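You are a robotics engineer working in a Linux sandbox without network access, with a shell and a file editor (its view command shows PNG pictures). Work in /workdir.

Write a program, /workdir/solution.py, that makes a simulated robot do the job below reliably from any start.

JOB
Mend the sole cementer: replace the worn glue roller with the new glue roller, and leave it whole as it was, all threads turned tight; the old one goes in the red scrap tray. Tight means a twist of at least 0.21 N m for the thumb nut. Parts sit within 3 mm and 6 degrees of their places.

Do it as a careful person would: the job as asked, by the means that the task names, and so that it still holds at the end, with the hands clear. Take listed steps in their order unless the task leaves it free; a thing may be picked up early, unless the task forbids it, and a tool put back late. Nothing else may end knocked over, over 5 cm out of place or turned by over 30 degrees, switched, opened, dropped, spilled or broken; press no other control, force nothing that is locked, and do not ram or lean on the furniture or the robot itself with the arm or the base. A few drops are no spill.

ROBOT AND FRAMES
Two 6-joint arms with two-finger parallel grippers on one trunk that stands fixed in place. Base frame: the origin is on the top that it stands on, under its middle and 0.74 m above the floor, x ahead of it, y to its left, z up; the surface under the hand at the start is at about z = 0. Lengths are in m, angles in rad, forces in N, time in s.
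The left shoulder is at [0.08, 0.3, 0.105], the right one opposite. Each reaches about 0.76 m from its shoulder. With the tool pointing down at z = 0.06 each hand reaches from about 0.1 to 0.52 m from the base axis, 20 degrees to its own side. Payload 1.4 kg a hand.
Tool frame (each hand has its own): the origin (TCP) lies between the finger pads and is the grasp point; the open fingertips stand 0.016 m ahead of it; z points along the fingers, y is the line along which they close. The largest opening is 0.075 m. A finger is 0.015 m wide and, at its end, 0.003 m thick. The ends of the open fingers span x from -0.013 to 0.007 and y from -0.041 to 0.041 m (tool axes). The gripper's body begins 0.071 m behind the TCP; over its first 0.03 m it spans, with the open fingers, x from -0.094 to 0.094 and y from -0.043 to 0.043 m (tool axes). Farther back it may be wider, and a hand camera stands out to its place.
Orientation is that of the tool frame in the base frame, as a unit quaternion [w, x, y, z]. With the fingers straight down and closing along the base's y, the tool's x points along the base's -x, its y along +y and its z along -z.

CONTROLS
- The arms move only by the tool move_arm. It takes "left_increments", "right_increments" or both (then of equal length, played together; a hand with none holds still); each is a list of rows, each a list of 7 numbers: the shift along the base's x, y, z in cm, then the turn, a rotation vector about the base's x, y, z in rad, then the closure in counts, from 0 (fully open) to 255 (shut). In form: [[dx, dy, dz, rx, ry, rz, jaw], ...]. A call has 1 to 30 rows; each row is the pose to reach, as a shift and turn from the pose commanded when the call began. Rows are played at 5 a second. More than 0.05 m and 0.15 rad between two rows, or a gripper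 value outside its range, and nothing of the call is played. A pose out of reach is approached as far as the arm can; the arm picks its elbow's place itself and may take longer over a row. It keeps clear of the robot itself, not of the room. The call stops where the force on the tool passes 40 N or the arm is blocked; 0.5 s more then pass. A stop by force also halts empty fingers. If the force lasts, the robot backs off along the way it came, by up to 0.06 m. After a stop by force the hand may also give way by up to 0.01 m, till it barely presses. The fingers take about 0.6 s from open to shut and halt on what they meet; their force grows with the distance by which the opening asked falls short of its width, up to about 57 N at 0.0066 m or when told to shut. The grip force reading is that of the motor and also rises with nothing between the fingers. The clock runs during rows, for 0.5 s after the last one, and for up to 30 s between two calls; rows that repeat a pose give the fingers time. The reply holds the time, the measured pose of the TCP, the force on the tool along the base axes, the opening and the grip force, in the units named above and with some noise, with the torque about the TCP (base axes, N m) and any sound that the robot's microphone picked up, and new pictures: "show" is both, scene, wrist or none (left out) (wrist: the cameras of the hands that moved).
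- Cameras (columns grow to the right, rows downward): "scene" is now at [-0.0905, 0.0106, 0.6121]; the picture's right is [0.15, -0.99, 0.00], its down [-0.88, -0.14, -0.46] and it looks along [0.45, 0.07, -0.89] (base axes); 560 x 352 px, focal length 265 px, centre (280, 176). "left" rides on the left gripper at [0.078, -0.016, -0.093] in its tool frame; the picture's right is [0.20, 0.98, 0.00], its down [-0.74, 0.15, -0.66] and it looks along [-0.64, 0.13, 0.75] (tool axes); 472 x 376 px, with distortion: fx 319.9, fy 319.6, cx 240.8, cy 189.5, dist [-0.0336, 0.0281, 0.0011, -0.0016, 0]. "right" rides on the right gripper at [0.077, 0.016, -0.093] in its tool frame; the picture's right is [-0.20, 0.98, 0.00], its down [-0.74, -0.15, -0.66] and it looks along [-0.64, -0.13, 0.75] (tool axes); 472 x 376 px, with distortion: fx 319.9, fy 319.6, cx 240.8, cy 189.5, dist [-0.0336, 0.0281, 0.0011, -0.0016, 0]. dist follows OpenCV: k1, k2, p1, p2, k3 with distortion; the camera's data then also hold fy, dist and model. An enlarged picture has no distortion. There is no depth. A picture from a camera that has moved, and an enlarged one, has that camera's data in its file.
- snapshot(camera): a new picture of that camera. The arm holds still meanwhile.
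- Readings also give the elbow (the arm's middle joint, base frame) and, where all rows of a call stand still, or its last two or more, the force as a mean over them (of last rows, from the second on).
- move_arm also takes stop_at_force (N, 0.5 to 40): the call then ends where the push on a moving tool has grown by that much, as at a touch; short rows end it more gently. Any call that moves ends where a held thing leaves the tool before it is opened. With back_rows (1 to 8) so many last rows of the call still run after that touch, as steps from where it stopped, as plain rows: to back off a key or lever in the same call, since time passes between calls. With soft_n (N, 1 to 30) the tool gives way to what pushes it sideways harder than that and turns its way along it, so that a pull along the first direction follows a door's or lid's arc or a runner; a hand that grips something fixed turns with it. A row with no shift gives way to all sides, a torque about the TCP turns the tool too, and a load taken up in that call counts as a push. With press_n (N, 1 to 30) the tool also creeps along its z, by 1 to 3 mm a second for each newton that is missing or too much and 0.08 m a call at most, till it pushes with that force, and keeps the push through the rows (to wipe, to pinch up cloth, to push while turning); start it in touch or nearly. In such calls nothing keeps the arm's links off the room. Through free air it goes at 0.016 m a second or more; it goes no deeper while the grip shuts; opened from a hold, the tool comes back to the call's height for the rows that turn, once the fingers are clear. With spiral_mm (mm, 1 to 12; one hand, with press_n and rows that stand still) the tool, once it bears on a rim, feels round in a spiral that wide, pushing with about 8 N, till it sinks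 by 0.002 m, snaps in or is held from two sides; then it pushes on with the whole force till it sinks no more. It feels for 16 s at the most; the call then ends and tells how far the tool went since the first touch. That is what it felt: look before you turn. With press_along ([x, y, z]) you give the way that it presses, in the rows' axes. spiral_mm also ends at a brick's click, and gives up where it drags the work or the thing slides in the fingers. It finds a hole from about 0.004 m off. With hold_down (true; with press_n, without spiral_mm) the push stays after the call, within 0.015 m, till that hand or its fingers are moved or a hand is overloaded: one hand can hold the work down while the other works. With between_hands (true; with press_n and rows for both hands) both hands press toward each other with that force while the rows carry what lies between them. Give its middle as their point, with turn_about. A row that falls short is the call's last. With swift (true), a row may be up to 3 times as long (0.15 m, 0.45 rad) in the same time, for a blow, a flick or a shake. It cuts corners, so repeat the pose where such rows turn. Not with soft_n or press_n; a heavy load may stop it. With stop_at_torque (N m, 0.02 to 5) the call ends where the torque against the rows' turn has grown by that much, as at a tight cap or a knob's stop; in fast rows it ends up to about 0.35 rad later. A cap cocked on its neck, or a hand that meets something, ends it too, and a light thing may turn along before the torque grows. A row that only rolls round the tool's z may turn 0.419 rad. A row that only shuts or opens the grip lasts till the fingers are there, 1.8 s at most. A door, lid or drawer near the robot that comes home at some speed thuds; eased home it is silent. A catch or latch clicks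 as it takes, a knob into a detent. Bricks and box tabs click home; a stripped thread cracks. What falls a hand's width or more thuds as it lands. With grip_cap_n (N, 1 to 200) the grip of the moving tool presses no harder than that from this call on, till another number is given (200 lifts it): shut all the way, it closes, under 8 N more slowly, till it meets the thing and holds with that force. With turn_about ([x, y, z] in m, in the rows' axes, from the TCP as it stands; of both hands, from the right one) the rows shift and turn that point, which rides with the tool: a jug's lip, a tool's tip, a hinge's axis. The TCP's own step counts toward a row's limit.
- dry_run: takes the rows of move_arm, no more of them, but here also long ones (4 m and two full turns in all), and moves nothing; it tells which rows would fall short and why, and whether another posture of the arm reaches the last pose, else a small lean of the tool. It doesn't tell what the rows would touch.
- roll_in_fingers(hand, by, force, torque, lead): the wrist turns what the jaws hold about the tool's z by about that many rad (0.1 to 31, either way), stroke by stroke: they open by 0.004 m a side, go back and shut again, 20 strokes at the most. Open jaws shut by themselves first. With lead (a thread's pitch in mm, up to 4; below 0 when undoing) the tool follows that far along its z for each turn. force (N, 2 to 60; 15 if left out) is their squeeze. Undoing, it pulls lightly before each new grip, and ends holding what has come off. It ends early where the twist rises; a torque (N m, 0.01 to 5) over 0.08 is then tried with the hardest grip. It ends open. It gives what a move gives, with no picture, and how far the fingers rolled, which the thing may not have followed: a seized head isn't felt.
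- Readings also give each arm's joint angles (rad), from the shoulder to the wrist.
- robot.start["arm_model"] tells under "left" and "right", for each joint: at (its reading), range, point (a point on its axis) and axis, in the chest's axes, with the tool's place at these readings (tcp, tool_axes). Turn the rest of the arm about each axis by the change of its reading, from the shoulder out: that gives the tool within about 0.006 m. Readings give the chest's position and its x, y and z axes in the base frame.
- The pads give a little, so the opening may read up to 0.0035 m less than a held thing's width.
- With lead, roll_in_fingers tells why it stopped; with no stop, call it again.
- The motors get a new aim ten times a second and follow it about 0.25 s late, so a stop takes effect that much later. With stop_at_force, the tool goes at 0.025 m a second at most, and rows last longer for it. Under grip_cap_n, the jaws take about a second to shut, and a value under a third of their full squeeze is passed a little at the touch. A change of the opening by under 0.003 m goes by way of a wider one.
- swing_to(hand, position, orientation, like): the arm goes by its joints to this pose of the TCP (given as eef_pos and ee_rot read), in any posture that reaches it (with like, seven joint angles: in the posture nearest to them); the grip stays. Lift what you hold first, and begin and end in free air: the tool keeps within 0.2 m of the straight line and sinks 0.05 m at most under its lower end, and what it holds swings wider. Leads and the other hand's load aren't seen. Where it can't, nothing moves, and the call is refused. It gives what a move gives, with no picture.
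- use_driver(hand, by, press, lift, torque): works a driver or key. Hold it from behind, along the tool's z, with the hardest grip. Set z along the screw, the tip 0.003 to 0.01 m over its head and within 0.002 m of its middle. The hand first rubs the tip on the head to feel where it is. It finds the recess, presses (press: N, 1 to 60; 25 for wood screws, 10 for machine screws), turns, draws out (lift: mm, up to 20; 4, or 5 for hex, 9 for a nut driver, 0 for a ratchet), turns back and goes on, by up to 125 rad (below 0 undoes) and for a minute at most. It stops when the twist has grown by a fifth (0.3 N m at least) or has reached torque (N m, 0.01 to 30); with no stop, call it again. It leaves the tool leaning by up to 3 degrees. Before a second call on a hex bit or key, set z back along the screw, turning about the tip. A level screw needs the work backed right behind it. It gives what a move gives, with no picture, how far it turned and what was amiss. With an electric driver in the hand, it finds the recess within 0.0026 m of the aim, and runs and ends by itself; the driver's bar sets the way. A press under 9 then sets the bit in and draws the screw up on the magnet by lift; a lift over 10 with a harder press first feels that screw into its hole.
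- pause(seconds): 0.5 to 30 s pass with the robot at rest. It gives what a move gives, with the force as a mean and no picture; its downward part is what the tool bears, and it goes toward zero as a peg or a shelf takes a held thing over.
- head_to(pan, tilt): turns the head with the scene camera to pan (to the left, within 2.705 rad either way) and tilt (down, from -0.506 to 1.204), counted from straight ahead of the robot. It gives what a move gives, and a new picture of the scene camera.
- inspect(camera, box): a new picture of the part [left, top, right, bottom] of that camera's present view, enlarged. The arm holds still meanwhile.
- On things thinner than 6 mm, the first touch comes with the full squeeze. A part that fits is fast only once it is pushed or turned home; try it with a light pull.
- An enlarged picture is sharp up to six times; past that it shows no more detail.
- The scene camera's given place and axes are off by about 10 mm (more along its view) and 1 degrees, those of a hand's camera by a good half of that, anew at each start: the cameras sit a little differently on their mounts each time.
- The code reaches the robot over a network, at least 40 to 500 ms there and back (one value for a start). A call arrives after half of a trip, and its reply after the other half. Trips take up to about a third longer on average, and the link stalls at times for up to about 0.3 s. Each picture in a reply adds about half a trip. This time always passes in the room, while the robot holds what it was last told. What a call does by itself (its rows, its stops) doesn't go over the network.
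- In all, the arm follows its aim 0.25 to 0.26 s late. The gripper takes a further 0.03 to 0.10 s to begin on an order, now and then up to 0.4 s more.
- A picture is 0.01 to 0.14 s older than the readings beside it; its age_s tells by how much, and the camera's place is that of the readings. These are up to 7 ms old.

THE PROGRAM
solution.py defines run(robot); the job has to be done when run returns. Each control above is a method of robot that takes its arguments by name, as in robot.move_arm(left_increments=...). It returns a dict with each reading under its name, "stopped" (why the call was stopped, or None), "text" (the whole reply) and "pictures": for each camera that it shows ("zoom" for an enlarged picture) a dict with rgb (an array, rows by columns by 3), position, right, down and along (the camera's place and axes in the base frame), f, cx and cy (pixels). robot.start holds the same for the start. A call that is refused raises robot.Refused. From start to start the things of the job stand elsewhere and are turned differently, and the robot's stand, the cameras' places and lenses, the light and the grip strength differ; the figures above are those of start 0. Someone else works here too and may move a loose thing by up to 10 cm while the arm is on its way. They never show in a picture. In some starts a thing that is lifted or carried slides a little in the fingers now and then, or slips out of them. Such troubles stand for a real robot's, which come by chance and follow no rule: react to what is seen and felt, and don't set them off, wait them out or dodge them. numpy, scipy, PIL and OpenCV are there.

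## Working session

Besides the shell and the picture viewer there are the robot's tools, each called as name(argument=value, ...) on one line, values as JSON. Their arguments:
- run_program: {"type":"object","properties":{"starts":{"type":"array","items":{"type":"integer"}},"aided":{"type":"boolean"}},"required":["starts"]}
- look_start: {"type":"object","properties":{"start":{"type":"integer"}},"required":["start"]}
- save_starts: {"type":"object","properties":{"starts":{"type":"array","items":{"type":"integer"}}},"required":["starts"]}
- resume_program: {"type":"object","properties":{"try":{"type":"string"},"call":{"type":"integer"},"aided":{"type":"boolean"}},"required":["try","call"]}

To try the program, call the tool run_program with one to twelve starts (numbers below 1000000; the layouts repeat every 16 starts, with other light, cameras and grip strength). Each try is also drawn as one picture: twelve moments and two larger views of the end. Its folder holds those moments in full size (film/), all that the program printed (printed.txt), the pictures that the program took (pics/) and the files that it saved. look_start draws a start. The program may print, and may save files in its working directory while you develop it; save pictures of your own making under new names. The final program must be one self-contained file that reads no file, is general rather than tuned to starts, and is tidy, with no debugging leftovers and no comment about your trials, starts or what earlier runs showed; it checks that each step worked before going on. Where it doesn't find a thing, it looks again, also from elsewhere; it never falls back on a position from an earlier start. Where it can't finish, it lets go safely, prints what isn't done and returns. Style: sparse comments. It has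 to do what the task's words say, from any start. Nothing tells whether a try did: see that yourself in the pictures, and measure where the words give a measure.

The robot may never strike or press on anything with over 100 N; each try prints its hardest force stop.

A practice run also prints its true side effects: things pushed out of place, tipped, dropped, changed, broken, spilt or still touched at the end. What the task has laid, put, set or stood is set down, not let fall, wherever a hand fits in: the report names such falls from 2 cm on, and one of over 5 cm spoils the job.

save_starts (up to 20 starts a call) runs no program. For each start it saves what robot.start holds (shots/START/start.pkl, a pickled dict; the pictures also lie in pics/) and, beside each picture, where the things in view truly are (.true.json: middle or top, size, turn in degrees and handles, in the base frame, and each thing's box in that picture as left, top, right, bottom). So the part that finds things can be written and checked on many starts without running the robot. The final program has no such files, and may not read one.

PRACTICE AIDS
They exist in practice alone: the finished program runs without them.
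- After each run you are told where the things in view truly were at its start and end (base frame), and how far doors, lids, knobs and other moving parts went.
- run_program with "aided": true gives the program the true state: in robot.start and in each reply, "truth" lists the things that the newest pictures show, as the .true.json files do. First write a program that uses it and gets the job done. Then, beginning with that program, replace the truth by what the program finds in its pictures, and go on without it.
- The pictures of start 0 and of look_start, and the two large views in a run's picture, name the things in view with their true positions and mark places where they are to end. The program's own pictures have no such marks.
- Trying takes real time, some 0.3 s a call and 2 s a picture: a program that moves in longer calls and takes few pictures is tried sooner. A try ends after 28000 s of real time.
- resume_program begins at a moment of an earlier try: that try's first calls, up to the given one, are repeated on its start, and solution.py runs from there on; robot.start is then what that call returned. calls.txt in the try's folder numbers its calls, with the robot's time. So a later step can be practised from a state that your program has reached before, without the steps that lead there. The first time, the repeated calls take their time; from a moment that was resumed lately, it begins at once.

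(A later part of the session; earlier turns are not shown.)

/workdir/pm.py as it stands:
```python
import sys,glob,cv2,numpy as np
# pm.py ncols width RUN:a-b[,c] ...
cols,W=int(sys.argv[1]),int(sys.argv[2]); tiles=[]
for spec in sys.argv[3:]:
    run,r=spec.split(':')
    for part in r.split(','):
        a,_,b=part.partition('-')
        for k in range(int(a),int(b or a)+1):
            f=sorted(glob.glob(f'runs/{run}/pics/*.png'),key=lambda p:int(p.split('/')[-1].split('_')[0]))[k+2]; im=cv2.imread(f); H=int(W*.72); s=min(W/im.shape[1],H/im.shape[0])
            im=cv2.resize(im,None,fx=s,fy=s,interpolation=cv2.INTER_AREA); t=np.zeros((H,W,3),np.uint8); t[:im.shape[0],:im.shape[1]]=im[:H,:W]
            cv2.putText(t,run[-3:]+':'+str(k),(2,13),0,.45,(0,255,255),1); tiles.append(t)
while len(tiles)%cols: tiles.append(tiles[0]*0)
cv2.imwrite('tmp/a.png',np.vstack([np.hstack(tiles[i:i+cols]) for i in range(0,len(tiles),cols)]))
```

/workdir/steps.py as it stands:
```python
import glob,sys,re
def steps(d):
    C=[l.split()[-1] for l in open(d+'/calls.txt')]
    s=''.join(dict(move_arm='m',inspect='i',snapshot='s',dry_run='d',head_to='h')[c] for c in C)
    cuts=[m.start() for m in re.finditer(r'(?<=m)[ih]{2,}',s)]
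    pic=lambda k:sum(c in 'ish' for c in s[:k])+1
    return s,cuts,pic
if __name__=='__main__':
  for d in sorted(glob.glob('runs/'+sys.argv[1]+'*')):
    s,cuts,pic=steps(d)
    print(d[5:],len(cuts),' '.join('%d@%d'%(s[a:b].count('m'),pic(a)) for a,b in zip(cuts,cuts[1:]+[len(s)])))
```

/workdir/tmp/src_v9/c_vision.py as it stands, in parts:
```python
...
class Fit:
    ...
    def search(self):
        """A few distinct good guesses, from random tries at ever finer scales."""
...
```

View /workdir/tmp/a.png

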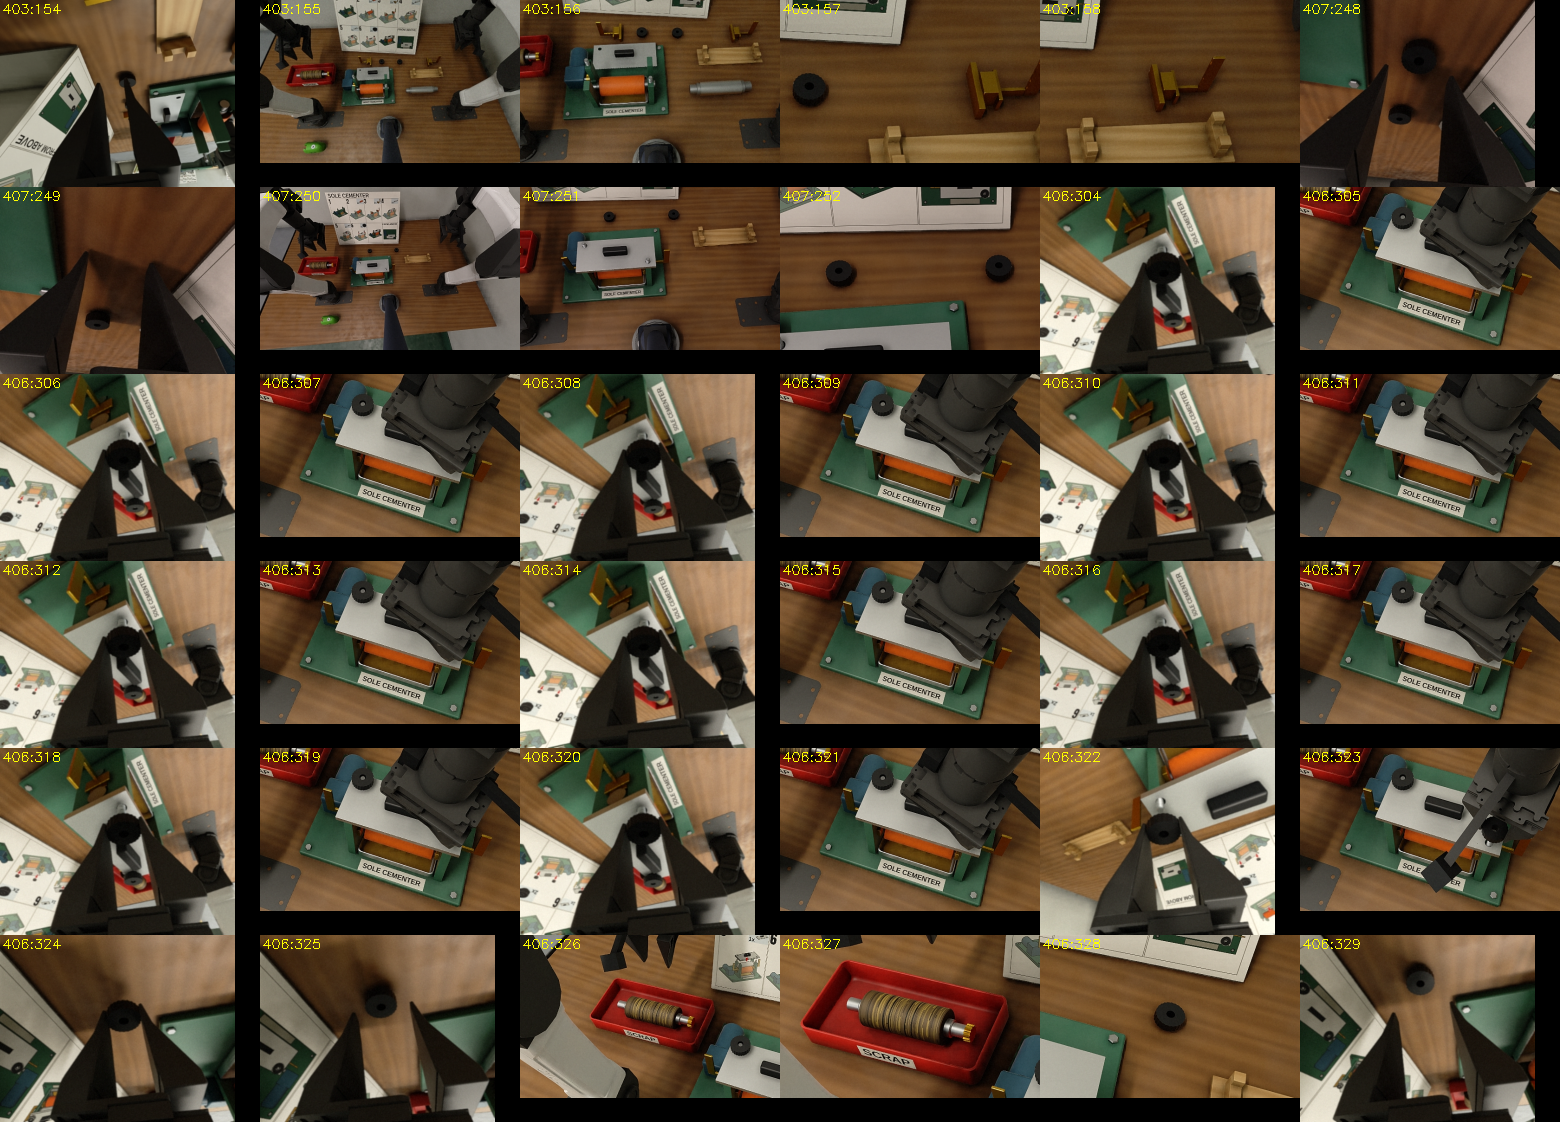

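```bash
cd /workdir && cmp solution.py tmp/solution_v9.py && echo same
```

```text
same
```

run_program(starts=[412,413,414,415,52828,61453,70366,88815,90417,123458,654323,987654], aided=false)

```text
start 412: the program ran to its end; ended at 1618 s after 856 calls; force stops 0; side effects: none; picture: runs/025_start412/film.png
truly, at the start (base frame, m): new glue roller middle [0.269, -0.206, 0.03], turned -90.0 degrees; bridge plate middle [0.175, 0.07, 0.132], turned -90.0 degrees; gap block middle [0.175, -0.014, 0.094], turned -90.0 degrees; gap block middle [0.175, 0.154, 0.094], turned 90.0 degrees; thumb nut middle [0.151, 0.004, 0.134], turned -90.0 degrees; thumb nut middle [0.199, 0.136, 0.134], turned -90.0 degrees; worn glue roller middle [0.175, 0.074, 0.052], turned -90.0 degrees; leaflet middle [0.532, 0.141, 0.133], turned -94.0 degrees; scrap tray middle [0.249, 0.405, 0.018], turned -107.0 degrees
truly, at the end (base frame, m): new glue roller middle [0.175, 0.073, 0.052], turned -90.0 degrees; pressure roller middle [0.175, 0.071, 0.098], turned -90.0 degrees; bridge plate middle [0.176, 0.071, 0.132], turned -90.0 degrees; gap block middle [0.175, -0.014, 0.094], turned -90.0 degrees; gap block middle [0.176, 0.155, 0.094], turned 90.0 degrees; thumb nut middle [0.151, 0.004, 0.133], turned -148.0 degrees; thumb nut middle [0.199, 0.136, 0.133], turned -75.0 degrees; worn glue roller middle [0.246, 0.405, 0.026], turned 74.0 degrees; scrap tray middle [0.251, 0.407, 0.018], turned -107.0 degrees; leaflet middle [0.532, 0.141, 0.133], turned -94.0 degrees; heel block middle [-0.05, 0.29, 0.032], turned 179.0 degrees
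The glue roller is replaced, both thumb nuts are tight and the worn roller lies in the scrap tray.

start 413: the program ran to its end; ended at 1611 s after 844 calls; force stops 0; side effects: none; picture: runs/025_start413/film.png
truly, at the start (base frame, m): new glue roller middle [0.269, -0.206, 0.03], turned -90.0 degrees; bridge plate middle [0.175, 0.07, 0.132], turned -90.0 degrees; gap block middle [0.175, -0.014, 0.094], turned -90.0 degrees; gap block middle [0.175, 0.154, 0.094], turned 90.0 degrees; thumb nut middle [0.151, 0.004, 0.134], turned -90.0 degrees; thumb nut middle [0.199, 0.136, 0.134], turned -90.0 degrees; worn glue roller middle [0.175, 0.074, 0.052], turned -90.0 degrees; scrap tray middle [0.245, 0.425, 0.018], turned -73.0 degrees; leaflet middle [0.533, 0.007, 0.133], turned -86.0 degrees
truly, at the end (base frame, m): new glue roller middle [0.175, 0.074, 0.052], turned -90.0 degrees; pressure roller middle [0.175, 0.07, 0.098], turned -90.0 degrees; bridge plate middle [0.175, 0.07, 0.132], turned -90.0 degrees; gap block middle [0.176, -0.014, 0.094], turned -90.0 degrees; gap block middle [0.175, 0.154, 0.094], turned 91.0 degrees; thumb nut middle [0.151, 0.004, 0.133], turned -70.0 degrees; thumb nut middle [0.199, 0.136, 0.133], turned -77.0 degrees; worn glue roller middle [0.243, 0.421, 0.026], turned 107.0 degrees; red scrap tray top [0.245, 0.425, 0.004], turned -73.0 degrees; scrap tray middle [0.245, 0.425, 0.018], turned -73.0 degrees; heel block middle [-0.05, 0.29, 0.032], turned 179.0 degrees; leaflet middle [0.533, 0.007, 0.133], turned -86.0 degrees
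The glue roller is replaced, both thumb nuts are tight and the worn roller lies in the scrap tray.

start 414: the program ran to its end; ended at 1369 s after 849 calls; force stops 0; side effects: none; picture: runs/025_start414/film.png
truly, at the start (base frame, m): new glue roller middle [0.269, -0.206, 0.03], turned -90.0 degrees; bridge plate middle [0.175, 0.07, 0.132], turned -90.0 degrees; gap block middle [0.175, -0.014, 0.094], turned -90.0 degrees; gap block middle [0.175, 0.154, 0.094], turned 90.0 degrees; thumb nut middle [0.151, 0.004, 0.134], turned -90.0 degrees; thumb nut middle [0.199, 0.136, 0.134], turned -90.0 degrees; worn glue roller middle [0.175, 0.074, 0.052], turned -90.0 degrees; red scrap tray top [0.312, 0.396, 0.004], turned -75.0 degrees; scrap tray middle [0.312, 0.396, 0.018], turned -75.0 degrees; leaflet middle [0.512, 0.038, 0.133], turned -87.0 degrees
truly, at the end (base frame, m): new glue roller middle [0.175, 0.074, 0.052], turned -90.0 degrees; pressure roller middle [0.175, 0.07, 0.098], turned -90.0 degrees; bridge plate middle [0.175, 0.071, 0.132], turned -90.0 degrees; gap block middle [0.175, -0.014, 0.094], turned -90.0 degrees; gap block middle [0.175, 0.154, 0.094], turned 90.0 degrees; thumb nut middle [0.151, 0.004, 0.133], turned -80.0 degrees; thumb nut middle [0.199, 0.136, 0.133], turned -106.0 degrees; worn glue roller middle [0.306, 0.4, 0.026], turned -75.0 degrees; red scrap tray top [0.312, 0.396, 0.004], turned -75.0 degrees; scrap tray middle [0.312, 0.396, 0.018], turned -75.0 degrees; leaflet middle [0.512, 0.038, 0.133], turned -87.0 degrees; heel block middle [-0.05, 0.29, 0.032], turned 179.0 degrees
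The glue roller is replaced, both thumb nuts are tight and the worn roller lies in the scrap tray.

start 415: the program ran to its end; ended at 1374 s after 870 calls; force stops 0; side effects: none; picture: runs/025_start415/film.png
truly, at the start (base frame, m): new glue roller middle [0.269, -0.206, 0.03], turned -90.0 degrees; bridge plate middle [0.175, 0.07, 0.132], turned -90.0 degrees; gap block middle [0.175, -0.014, 0.094], turned -90.0 degrees; gap block middle [0.175, 0.154, 0.094], turned 90.0 degrees; thumb nut middle [0.151, 0.004, 0.134], turned -90.0 degrees; thumb nut middle [0.199, 0.136, 0.134], turned -90.0 degrees; worn glue roller middle [0.175, 0.074, 0.052], turned -90.0 degrees; red scrap tray top [0.354, 0.397, 0.004], turned -70.0 degrees; scrap tray middle [0.354, 0.397, 0.018], turned -70.0 degrees; leaflet middle [0.515, -0.031, 0.133], turned -91.0 degrees
truly, at the end (base frame, m): new glue roller middle [0.175, 0.074, 0.052], turned -90.0 degrees; bridge plate middle [0.175, 0.071, 0.132], turned -90.0 degrees; gap block middle [0.176, -0.014, 0.094], turned -90.0 degrees; gap block middle [0.175, 0.155, 0.094], turned 90.0 degrees; thumb nut middle [0.151, 0.004, 0.133], turned -180.0 degrees; thumb nut middle [0.199, 0.136, 0.133], turned -79.0 degrees; worn glue roller middle [0.356, 0.388, 0.026], turned 110.0 degrees; red scrap tray top [0.354, 0.397, 0.004], turned -70.0 degrees; scrap tray middle [0.354, 0.397, 0.018], turned -70.0 degrees; heel block middle [-0.05, 0.29, 0.032], turned 179.0 degrees; leaflet middle [0.515, -0.031, 0.133], turned -91.0 degrees
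The glue roller is replaced, both thumb nuts are tight and the worn roller lies in the scrap tray.

start 52828: the program ran to its end; ended at 1573 s after 853 calls; force stops 0; side effects: none; picture: runs/025_start52828/film.png
truly, at the start (base frame, m): new glue roller middle [0.269, -0.206, 0.03], turned -90.0 degrees; bridge plate middle [0.175, 0.07, 0.132], turned -90.0 degrees; gap block middle [0.175, -0.014, 0.094], turned -90.0 degrees; gap block middle [0.175, 0.154, 0.094], turned 90.0 degrees; thumb nut middle [0.151, 0.004, 0.134], turned -90.0 degrees; thumb nut middle [0.199, 0.136, 0.134], turned -90.0 degrees; worn glue roller middle [0.175, 0.074, 0.052], turned -90.0 degrees; leaflet middle [0.532, 0.141, 0.133], turned -94.0 degrees; scrap tray middle [0.249, 0.405, 0.018], turned -107.0 degrees
truly, at the end (base frame, m): new glue roller middle [0.175, 0.074, 0.052], turned -90.0 degrees; pressure roller middle [0.175, 0.07, 0.098], turned -90.0 degrees; bridge plate middle [0.176, 0.07, 0.132], turned -90.0 degrees; gap block middle [0.176, -0.015, 0.094], turned -90.0 degrees; gap block middle [0.176, 0.154, 0.094], turned 90.0 degrees; thumb nut middle [0.151, 0.004, 0.133], turned -143.0 degrees; thumb nut middle [0.199, 0.136, 0.133], turned -76.0 degrees; worn glue roller middle [0.245, 0.404, 0.026], turned 74.0 degrees; scrap tray middle [0.25, 0.407, 0.018], turned -107.0 degrees; leaflet middle [0.532, 0.141, 0.133], turned -94.0 degrees; heel block middle [-0.05, 0.29, 0.032], turned 179.0 degrees
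The glue roller is replaced, both thumb nuts are tight and the worn roller lies in the scrap tray.

start 61453: the program ran to its end; ended at 1426 s after 837 calls; force stops 0; side effects: none; picture: runs/025_start61453/film.png
truly, at the start (base frame, m): new glue roller middle [0.269, -0.206, 0.03], turned -90.0 degrees; bridge plate middle [0.175, 0.07, 0.132], turned -90.0 degrees; gap block middle [0.175, -0.014, 0.094], turned -90.0 degrees; gap block middle [0.175, 0.154, 0.094], turned 90.0 degrees; thumb nut middle [0.151, 0.004, 0.134], turned -90.0 degrees; thumb nut middle [0.199, 0.136, 0.134], turned -90.0 degrees; worn glue roller middle [0.175, 0.074, 0.052], turned -90.0 degrees; scrap tray middle [0.245, 0.425, 0.018], turned -73.0 degrees; leaflet middle [0.533, 0.007, 0.133], turned -86.0 degrees
truly, at the end (base frame, m): new glue roller middle [0.175, 0.074, 0.052], turned -90.0 degrees; pressure roller middle [0.175, 0.071, 0.098], turned -90.0 degrees; bridge plate middle [0.176, 0.07, 0.132], turned -90.0 degrees; gap block middle [0.175, -0.014, 0.094], turned -90.0 degrees; gap block middle [0.175, 0.155, 0.094], turned 90.0 degrees; thumb nut middle [0.151, 0.004, 0.133], turned -77.0 degrees; thumb nut middle [0.199, 0.136, 0.133], turned -83.0 degrees; worn glue roller middle [0.245, 0.415, 0.026], turned 108.0 degrees; red scrap tray top [0.245, 0.425, 0.004], turned -73.0 degrees; scrap tray middle [0.245, 0.425, 0.018], turned -73.0 degrees; heel block middle [-0.05, 0.29, 0.032], turned 179.0 degrees; leaflet middle [0.533, 0.007, 0.133], turned -86.0 degrees
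The glue roller is replaced, both thumb nuts are tight and the worn roller lies in the scrap tray.

start 70366: the program ran to its end; ended at 1391 s after 853 calls; force stops 0; side effects: none; picture: runs/025_start70366/film.png
truly, at the start (base frame, m): new glue roller middle [0.269, -0.206, 0.03], turned -90.0 degrees; bridge plate middle [0.175, 0.07, 0.132], turned -90.0 degrees; gap block middle [0.175, -0.014, 0.094], turned -90.0 degrees; gap block middle [0.175, 0.154, 0.094], turned 90.0 degrees; thumb nut middle [0.151, 0.004, 0.134], turned -90.0 degrees; thumb nut middle [0.199, 0.136, 0.134], turned -90.0 degrees; worn glue roller middle [0.175, 0.074, 0.052], turned -90.0 degrees; red scrap tray top [0.312, 0.396, 0.004], turned -75.0 degrees; scrap tray middle [0.312, 0.396, 0.018], turned -75.0 degrees; leaflet middle [0.512, 0.038, 0.133], turned -87.0 degrees
truly, at the end (base frame, m): new glue roller middle [0.175, 0.074, 0.052], turned -90.0 degrees; pressure roller middle [0.175, 0.07, 0.098], turned -90.0 degrees; bridge plate middle [0.175, 0.07, 0.132], turned -90.0 degrees; gap block middle [0.174, -0.014, 0.094], turned -90.0 degrees; gap block middle [0.175, 0.155, 0.094], turned 90.0 degrees; thumb nut middle [0.151, 0.004, 0.133], turned -80.0 degrees; thumb nut middle [0.199, 0.136, 0.133], turned -106.0 degrees; worn glue roller middle [0.31, 0.4, 0.026], turned -75.0 degrees; red scrap tray top [0.312, 0.396, 0.004], turned -75.0 degrees; scrap tray middle [0.312, 0.396, 0.018], turned -75.0 degrees; heel block middle [-0.05, 0.29, 0.032], turned 179.0 degrees; leaflet middle [0.512, 0.038, 0.133], turned -87.0 degrees
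The glue roller is replaced, both thumb nuts are tight and the worn roller lies in the scrap tray.

start 88815: the program ran to its end; ended at 1835 s after 931 calls; force stops 0; side effects: none; picture: runs/025_start88815/film.png
truly, at the start (base frame, m): new glue roller middle [0.269, -0.206, 0.03], turned -90.0 degrees; bridge plate middle [0.175, 0.07, 0.132], turned -90.0 degrees; gap block middle [0.175, -0.014, 0.094], turned -90.0 degrees; gap block middle [0.175, 0.154, 0.094], turned 90.0 degrees; thumb nut middle [0.151, 0.004, 0.134], turned -90.0 degrees; thumb nut middle [0.199, 0.136, 0.134], turned -90.0 degrees; worn glue roller middle [0.175, 0.074, 0.052], turned -90.0 degrees; red scrap tray top [0.354, 0.397, 0.004], turned -70.0 degrees; scrap tray middle [0.354, 0.397, 0.018], turned -70.0 degrees; leaflet middle [0.515, -0.031, 0.133], turned -91.0 degrees
truly, at the end (base frame, m): new glue roller middle [0.175, 0.073, 0.052], turned -90.0 degrees; pressure roller middle [0.175, 0.07, 0.098], turned -90.0 degrees; bridge plate middle [0.175, 0.069, 0.132], turned -90.0 degrees; gap block middle [0.175, -0.014, 0.094], turned -90.0 degrees; gap block middle [0.175, 0.154, 0.094], turned 90.0 degrees; thumb nut middle [0.151, 0.004, 0.133], turned -160.0 degrees; thumb nut middle [0.199, 0.136, 0.133], turned -77.0 degrees; worn glue roller middle [0.352, 0.392, 0.026], turned 110.0 degrees; red scrap tray top [0.354, 0.397, 0.004], turned -70.0 degrees; scrap tray middle [0.354, 0.397, 0.018], turned -70.0 degrees; heel block middle [-0.05, 0.29, 0.032], turned 179.0 degrees; leaflet middle [0.515, -0.031, 0.133], turned -91.0 degrees
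The glue roller is replaced, both thumb nuts are tight and the worn roller lies in the scrap tray.

start 90417: the program ran to its end; ended at 1343 s after 835 calls; force stops 0; side effects: none; picture: runs/025_start90417/film.png
truly, at the start (base frame, m): new glue roller middle [0.269, -0.206, 0.03], turned -90.0 degrees; bridge plate middle [0.175, 0.07, 0.132], turned -90.0 degrees; gap block middle [0.175, -0.014, 0.094], turned -90.0 degrees; gap block middle [0.175, 0.154, 0.094], turned 90.0 degrees; thumb nut middle [0.151, 0.004, 0.134], turned -90.0 degrees; thumb nut middle [0.199, 0.136, 0.134], turned -90.0 degrees; worn glue roller middle [0.175, 0.074, 0.052], turned -90.0 degrees; leaflet middle [0.534, 0.156, 0.133], turned -88.0 degrees; scrap tray middle [0.226, 0.383, 0.018], turned -117.0 degrees
truly, at the end (base frame, m): new glue roller middle [0.175, 0.074, 0.052], turned -90.0 degrees; pressure roller middle [0.175, 0.071, 0.1], turned -90.0 degrees; bridge plate middle [0.175, 0.07, 0.132], turned -90.0 degrees; gap block middle [0.175, -0.013, 0.094], turned -90.0 degrees; gap block middle [0.176, 0.153, 0.094], turned 90.0 degrees; thumb nut middle [0.151, 0.004, 0.133], turned -147.0 degrees; thumb nut middle [0.199, 0.136, 0.133], turned -85.0 degrees; worn glue roller middle [0.223, 0.382, 0.026], turned 63.0 degrees; scrap tray middle [0.226, 0.383, 0.018], turned -117.0 degrees; leaflet middle [0.534, 0.156, 0.133], turned -88.0 degrees; heel block middle [-0.05, 0.29, 0.032], turned 179.0 degrees
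The glue roller is replaced, both thumb nuts are tight and the worn roller lies in the scrap tray.

start 123458: the program ran to its end; ended at 1427 s after 901 calls; force stops 0; side effects: none; picture: runs/025_start123458/film.png
truly, at the start (base frame, m): new glue roller middle [0.269, -0.206, 0.03], turned -90.0 degrees; bridge plate middle [0.175, 0.07, 0.132], turned -90.0 degrees; gap block middle [0.175, -0.014, 0.094], turned -90.0 degrees; gap block middle [0.175, 0.154, 0.094], turned 90.0 degrees; thumb nut middle [0.151, 0.004, 0.134], turned -90.0 degrees; thumb nut middle [0.199, 0.136, 0.134], turned -90.0 degrees; worn glue roller middle [0.175, 0.074, 0.052], turned -90.0 degrees; red scrap tray top [0.272, 0.414, 0.004], turned -79.0 degrees; leaflet middle [0.521, 0.185, 0.133], turned -95.0 degrees; scrap tray middle [0.272, 0.414, 0.018], turned -79.0 degrees
truly, at the end (base frame, m): new glue roller middle [0.175, 0.073, 0.052], turned -90.0 degrees; pressure roller middle [0.175, 0.071, 0.098], turned -90.0 degrees; bridge plate middle [0.175, 0.07, 0.132], turned -90.0 degrees; gap block middle [0.176, -0.014, 0.094], turned -90.0 degrees; gap block middle [0.176, 0.155, 0.094], turned 90.0 degrees; thumb nut middle [0.151, 0.004, 0.133], turned -100.0 degrees; thumb nut middle [0.199, 0.136, 0.133], turned -117.0 degrees; worn glue roller middle [0.266, 0.407, 0.026], turned 101.0 degrees; red scrap tray top [0.272, 0.414, 0.004], turned -79.0 degrees; scrap tray middle [0.272, 0.414, 0.018], turned -79.0 degrees; leaflet middle [0.521, 0.185, 0.133], turned -95.0 degrees; heel block middle [-0.05, 0.29, 0.032], turned 179.0 degrees
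The glue roller is replaced, both thumb nuts are tight and the worn roller lies in the scrap tray.

start 654323: the program ran to its end; ended at 1346 s after 822 calls; force stops 0; side effects: none; picture: runs/025_start654323/film.png
truly, at the start (base frame, m): new glue roller middle [0.269, -0.206, 0.03], turned -90.0 degrees; bridge plate middle [0.175, 0.07, 0.132], turned -90.0 degrees; gap block middle [0.175, -0.014, 0.094], turned -90.0 degrees; gap block middle [0.175, 0.154, 0.094], turned 90.0 degrees; thumb nut middle [0.151, 0.004, 0.134], turned -90.0 degrees; thumb nut middle [0.199, 0.136, 0.134], turned -90.0 degrees; worn glue roller middle [0.175, 0.074, 0.052], turned -90.0 degrees; red scrap tray top [0.286, 0.376, 0.004], turned -89.0 degrees; scrap tray middle [0.286, 0.376, 0.018], turned -89.0 degrees; leaflet middle [0.52, 0.029, 0.133], turned -97.0 degrees
truly, at the end (base frame, m): new glue roller middle [0.175, 0.073, 0.052], turned -90.0 degrees; pressure roller middle [0.175, 0.07, 0.098], turned -90.0 degrees; bridge plate middle [0.176, 0.07, 0.132], turned -90.0 degrees; gap block middle [0.175, -0.014, 0.094], turned -90.0 degrees; gap block middle [0.176, 0.155, 0.094], turned 90.0 degrees; thumb nut middle [0.151, 0.004, 0.133], turned -74.0 degrees; thumb nut middle [0.199, 0.136, 0.133], turned -83.0 degrees; worn glue roller middle [0.284, 0.37, 0.026], turned 91.0 degrees; red scrap tray top [0.287, 0.376, 0.004], turned -89.0 degrees; scrap tray middle [0.287, 0.376, 0.018], turned -89.0 degrees; heel block middle [-0.05, 0.29, 0.032], turned 179.0 degrees; leaflet middle [0.52, 0.029, 0.133], turned -97.0 degrees
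The glue roller is replaced, both thumb nuts are tight and the worn roller lies in the scrap tray.

start 987654: the program ran to its end; ended at 1479 s after 866 calls; force stops 0; side effects: none; picture: runs/025_start987654/film.png
truly, at the start (base frame, m): new glue roller middle [0.269, -0.206, 0.03], turned -90.0 degrees; bridge plate middle [0.175, 0.07, 0.132], turned -90.0 degrees; gap block middle [0.175, -0.014, 0.094], turned -90.0 degrees; gap block middle [0.175, 0.154, 0.094], turned 90.0 degrees; thumb nut middle [0.151, 0.004, 0.134], turned -90.0 degrees; thumb nut middle [0.199, 0.136, 0.134], turned -90.0 degrees; worn glue roller middle [0.175, 0.074, 0.052], turned -90.0 degrees; red scrap tray top [0.281, 0.352, 0.004], turned -88.0 degrees; scrap tray middle [0.281, 0.352, 0.018], turned -88.0 degrees; leaflet middle [0.499, 0.072, 0.133], turned -86.0 degrees; heel block middle [-0.05, 0.29, 0.032], turned 179.0 degrees
truly, at the end (base frame, m): new glue roller middle [0.175, 0.073, 0.052], turned -90.0 degrees; pressure roller middle [0.175, 0.071, 0.098], turned -90.0 degrees; bridge plate middle [0.175, 0.07, 0.132], turned -90.0 degrees; gap block middle [0.175, -0.014, 0.094], turned -90.0 degrees; gap block middle [0.176, 0.155, 0.094], turned 90.0 degrees; thumb nut middle [0.151, 0.004, 0.133], turned -132.0 degrees; thumb nut middle [0.199, 0.136, 0.133], turned -79.0 degrees; worn glue roller middle [0.278, 0.339, 0.026], turned 92.0 degrees; red scrap tray top [0.281, 0.352, 0.004], turned -88.0 degrees; scrap tray middle [0.281, 0.352, 0.018], turned -88.0 degrees; leaflet middle [0.499, 0.072, 0.133], turned -86.0 degrees; heel block middle [-0.05, 0.29, 0.032], turned 179.0 degrees
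The glue roller is replaced, both thumb nuts are tight and the worn roller lies in the scrap tray.
```

```bash
cd /workdir; python3 steps.py 025
```

```text
025_start123458 15 72@15 80@31 13@46 15@58 18@72 16@86 22@103 30@122 26@147 22@169 22@188 21@206 122@221 86@239 0@256
025_start412 16 73@15 72@31 18@46 17@58 18@71 17@85 19@102 29@121 23@146 3@166 23@176 20@199 18@217 73@232 83@249 0@266
025_start413 15 72@15 72@31 16@46 16@58 19@71 19@85 21@102 33@121 19@146 32@166 22@189 18@207 74@222 76@239 0@255
025_start414 15 73@15 85@31 15@46 14@58 18@71 17@85 18@102 33@121 19@146 21@166 22@185 19@203 86@218 77@236 0@252
025_start415 15 83@15 75@31 17@46 17@58 19@69 15@81 19@94 34@109 21@130 21@152 24@171 22@190 83@205 101@223 0@240
025_start52828 15 75@15 72@31 13@46 16@58 22@71 20@85 18@102 32@121 22@146 20@166 21@185 20@203 75@218 91@235 0@256
025_start61453 15 73@15 72@31 14@46 17@58 19@71 20@85 19@102 28@121 27@146 18@168 19@187 19@205 82@220 76@238 0@254
025_start654323 15 72@15 73@31 13@46 15@58 19@71 16@85 19@102 31@121 19@146 18@166 20@185 17@203 82@218 76@236 0@252
025_start70366 15 72@15 79@31 15@46 15@58 19@71 15@85 18@102 40@121 24@148 20@170 21@189 16@207 88@222 75@240 0@256
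025_start88815 15 105@15 72@44 15@59 18@71 20@84 19@98 20@116 31@135 29@160 23@182 23@201 20@219 83@234 101@252 0@273
025_start90417 15 73@15 73@31 16@46 14@58 21@71 15@85 19@102 31@121 19@146 20@166 21@185 23@203 75@218 83@235 0@252
025_start987654 15 75@15 75@34 14@49 15@61 19@74 17@88 20@105 27@124 42@149 18@179 21@198 18@216 78@231 82@248 0@265
```

View /workdir/runs/025_start415/film.png

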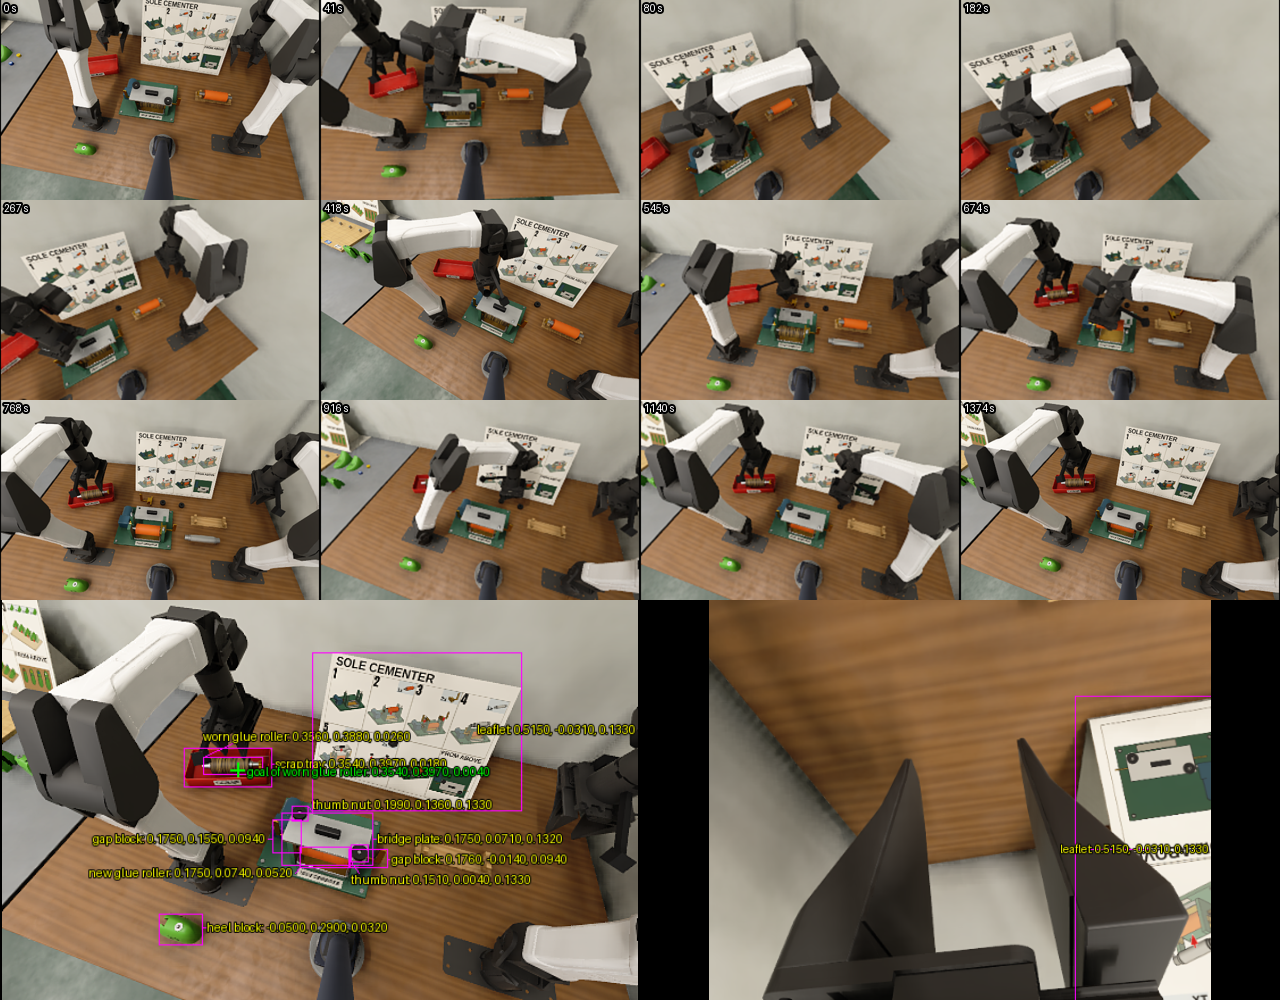

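```bash
cd /workdir && python3 pm.py 3 600 025_start415:188,189,204 025_start90417:184,200,201,202,217 025_start90417:165 && echo ok
```

```text
ok
```

View /workdir/tmp/a.png

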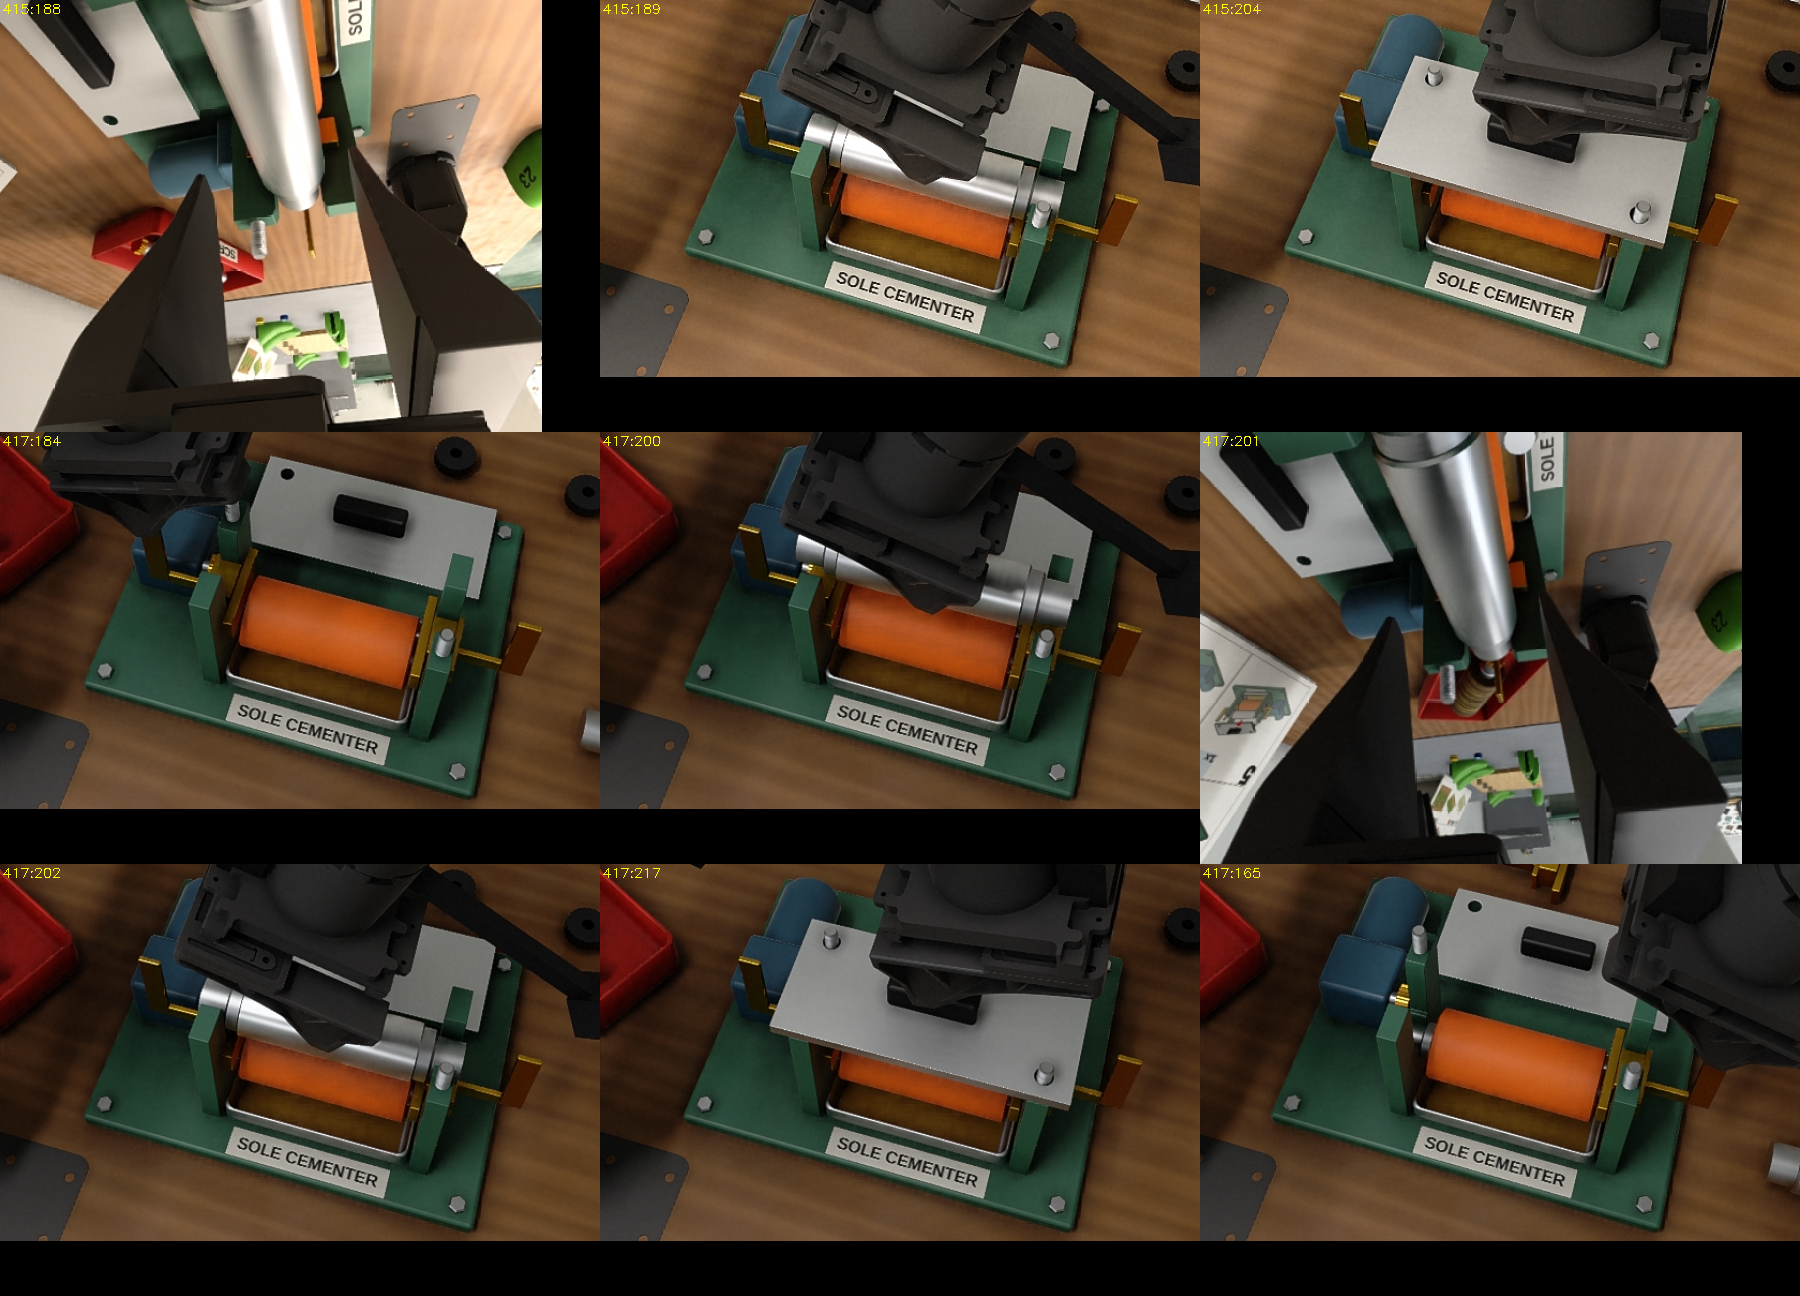

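```bash
cd /workdir && cat > t41.py <<'E'
import glob,re,numpy as np
np.set_printoptions(precision=1,suppress=True)
f=lambda s:np.array(s.split(),float)
for d in sorted(glob.glob('runs/01[6-9]_start*')+glob.glob('runs/02[13]_start*')):
    try: L=open(d+'/log.txt').read().split('\n')
    except: continue
    idx=[i for i,l in enumerate(L) if '----- fit pressure' in l]
    if not idx: continue
    blocks={}
    for l in L[:idx[-1]]:
        m=re.search(r'check gap block at \[(.*?)\] rot \[(.*?)\] err \[(.*?)\]',l)
        if m:
            t=f(m[1])-f(m[3])
            if abs(t[2]-94)<2: blocks[t[1]>70]=t[1]-70
    out=None;p=None
    for l in L[idx[-1]+1:]:
        if '=====' in l: break
        m=re.search(r'check pressure roller at \[(.*?)\] rot \[(.*?)\] err \[(.*?)\]',l)
        if m: out=f(m[1]),f(m[2]),f(m[1])-f(m[3])
        if ' push ' in l: p=l.split(' push ')[1]
    if out: print(d[5:],'seen',out[0]-[175,70,98],out[1][0],'true',out[2]-[175,70,98],np.array(sorted(blocks.values())),p[:4] if p else '')
E
python3 t41.py
```

```text
017_start112 seen [0.3 0.6 1.5] 1.2 true [0. 1. 2.] [-83.  83.] 5.4 
017_start113 seen [-0.4 -0.4 -0.3] 0.1 true [0. 0. 0.] [-84.  84.] 5.7 
017_start114 seen [-0.1 -0.1 -0.3] 0.1 true [0. 0. 0.] [-83.  84.] 4.0 
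017_start116 seen [-0.6  0.5 -0.3] 0.2 true [-1.  0.  0.] [-84.  85.] 3.7 
017_start117 seen [-0.2  0.6 -0.3] 0.1 true [0. 1. 0.] [-83.  84.] 3.6 
017_start118 seen [-0.4 -0.3 -0.3] 0.2 true [-1.  0.  0.] [-84.  84.] 3.6 
017_start119 seen [-0.3  0.4 -0.3] 0.3 true [0. 1. 0.] [-83.  83.] 3.1 
018_start200 seen [ 0.3  0.3 -0.1] 0.0 true [0. 0. 0.] [-84.  84.] 3.7 
018_start201 seen [ 0.   0.  -0.1] -0.0 true [0. 0. 0.] [-84.  84.] 5.2 
018_start202 seen [ 0.6  0.3 -0.1] -0.0 true [1. 0. 0.] [-84.  84.] 4.5 
018_start203 seen [ 0.7  0.4 -0.1] 0.0 true [1. 0. 0.] [-84.  84.] 3.5 
018_start207 seen [ 0.5  0.7 -0.2] 0.1 true [1. 1. 0.] [-83.  85.] 4.5 
018_start208 seen [ 0.   0.6 -0.5] 0.2 true [0. 0. 0.] [-83.  85.] 3.3 
018_start211 seen [ 0.6  0.6 -0.2] -0.1 true [1. 1. 0.] [-83.  85.] 3.4 
019_start212 seen [ 0.5  0.3 -0.2] 0.0 true [1. 0. 0.] [-83.  84.] 3.5 
019_start213 seen [ 0.2  0.6 -0.3] 0.2 true [0. 1. 0.] [-84.  84.] 3.3 
019_start214 seen [ 0.3 -0.3 -0.2] 0.0 true [0. 0. 0.] [-85.  85.] 3.4 
019_start215 seen [ 0.5  0.7 -0.2] 0.1 true [0. 1. 0.] [-83.  84.] 3.6 
019_start216 seen [-0.5  0.9 -0.3] 0.1 true [-1.  1.  0.] [-83.  84.] 4.0 
019_start217 seen [-0.2  0.1 -0.2] 0.1 true [0. 0. 0.] [-84.  85.] 3.1 
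019_start218 seen [-0.5  0.8  0. ] 0.0 true [0. 1. 0.] [-84.  85.] 3.7 
019_start219 seen [ 0.4  0.4 -0.1] 0.1 true [0. 0. 0.] [-83.  83.] 5.5 
019_start220 seen [-0.4  0.4 -0.3] 0.0 true [-1.  0.  0.] [-84.  85.] 3.3 
019_start221 seen [0.4 0.8 1.3] 1.1 true [0. 1. 2.] [-84.  83.] 5.3 
019_start223 seen [ 0.2  0.7 -0.4] 0.2 true [0. 1. 0.] [-85.  85.] 3.7 
021_start224 seen [0.5 0.6 0. ] -0.2 true [1. 1. 0.] [-83.  84.] 3.7 
021_start225 seen [-0.2  0.9 -0.2] -0.1 true [0. 1. 0.] [-83.  85.] 3.8 
021_start226 seen [ 0.6  0.8 -0.1] -0.1 true [1. 1. 0.] [-84.  84.] 3.6 
021_start227 seen [-0.5  0.3 -0.8] 0.7 true [-1.  1.  0.] [-83.  85.] 2.8 
021_start228 seen [ 0.4  0.6 -0.1] -0.2 true [0. 1. 0.] [-84.  85.] 3.6 
021_start229 seen [ 0.6  0.7 -0.2] -0.1 true [1. 1. 0.] [-83.  84.] 4.7 
021_start230 seen [-0.3  0.4 -0.7] 0.8 true [0. 1. 0.] [-83.  83.] 4.6 
021_start231 seen [ 0.2  0.4 -0.2] 0.2 true [0. 0. 0.] [-85.  84.] 3.6 
021_start232 seen [-0.6  0.1  0. ] -0.1 true [-1.  0.  0.] [-83.  84.] 4.7 
021_start233 seen [-0.4  0.6 -0.1] -0.2 true [0. 1. 0.] [-84.  84.] 3.4 
021_start304 seen [-0.2  0.4 -0.2] -0.0 true [0. 0. 0.] [-83.  83.] 6.2 
021_start309 seen [-0.2  0.1 -0.5] 0.7 true [0. 0. 0.] [-83.  84.] 4.6 
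023_start230 seen [-0.2  0.3 -0.9] 0.8 true [-1.  1.  0.] [-83.  84.] 4.0 
023_start234 seen [ 0.6  0.5 -0.2] 0.1 true [0. 0. 0.] [-84.  83.] 4.0 
023_start235 seen [ 0.5 -0.7 -0.4] 0.7 true [0. 0. 0.] [-83.  84.] 5.7 
023_start236 seen [-0.3  0.4  0.2] -0.2 true [0. 1. 0.] [-83.  84.] 5.3 
023_start237 seen [ 0.5  0.3 -0.1] -0.1 true [1. 0. 0.] [-84.  84.] 3.8 
023_start238 seen [ 0.   0.  -0.7] 0.8 true [0. 0. 0.] [-84.  84.] 3.2 
023_start239 seen [ 0.6  0.4 -0.6] 0.7 true [1. 1. 0.] [-83.  85.] 3.8 
023_start240 seen [ 0.3 -0.3 -0.5] 0.7 true [0. 0. 0.] [-84.  84.] 3.4 
023_start241 seen [ 0.4  0.5 -0.3] 0.2 true [0. 1. 0.] [-84.  84.] 3.7 
023_start242 seen [-0.2  0.7  0. ] -0.1 true [0. 1. 0.] [-83.  84.] 4.0 
023_start243 seen [-0.5  0.7 -0.1] -0.0 true [-1.  1.  0.] [-83.  85.] 3.9 
023_start309 seen [0.1 0.5 0. ] -0.0 true [0. 0. 0.] [-83.  84.] 3.9 
```

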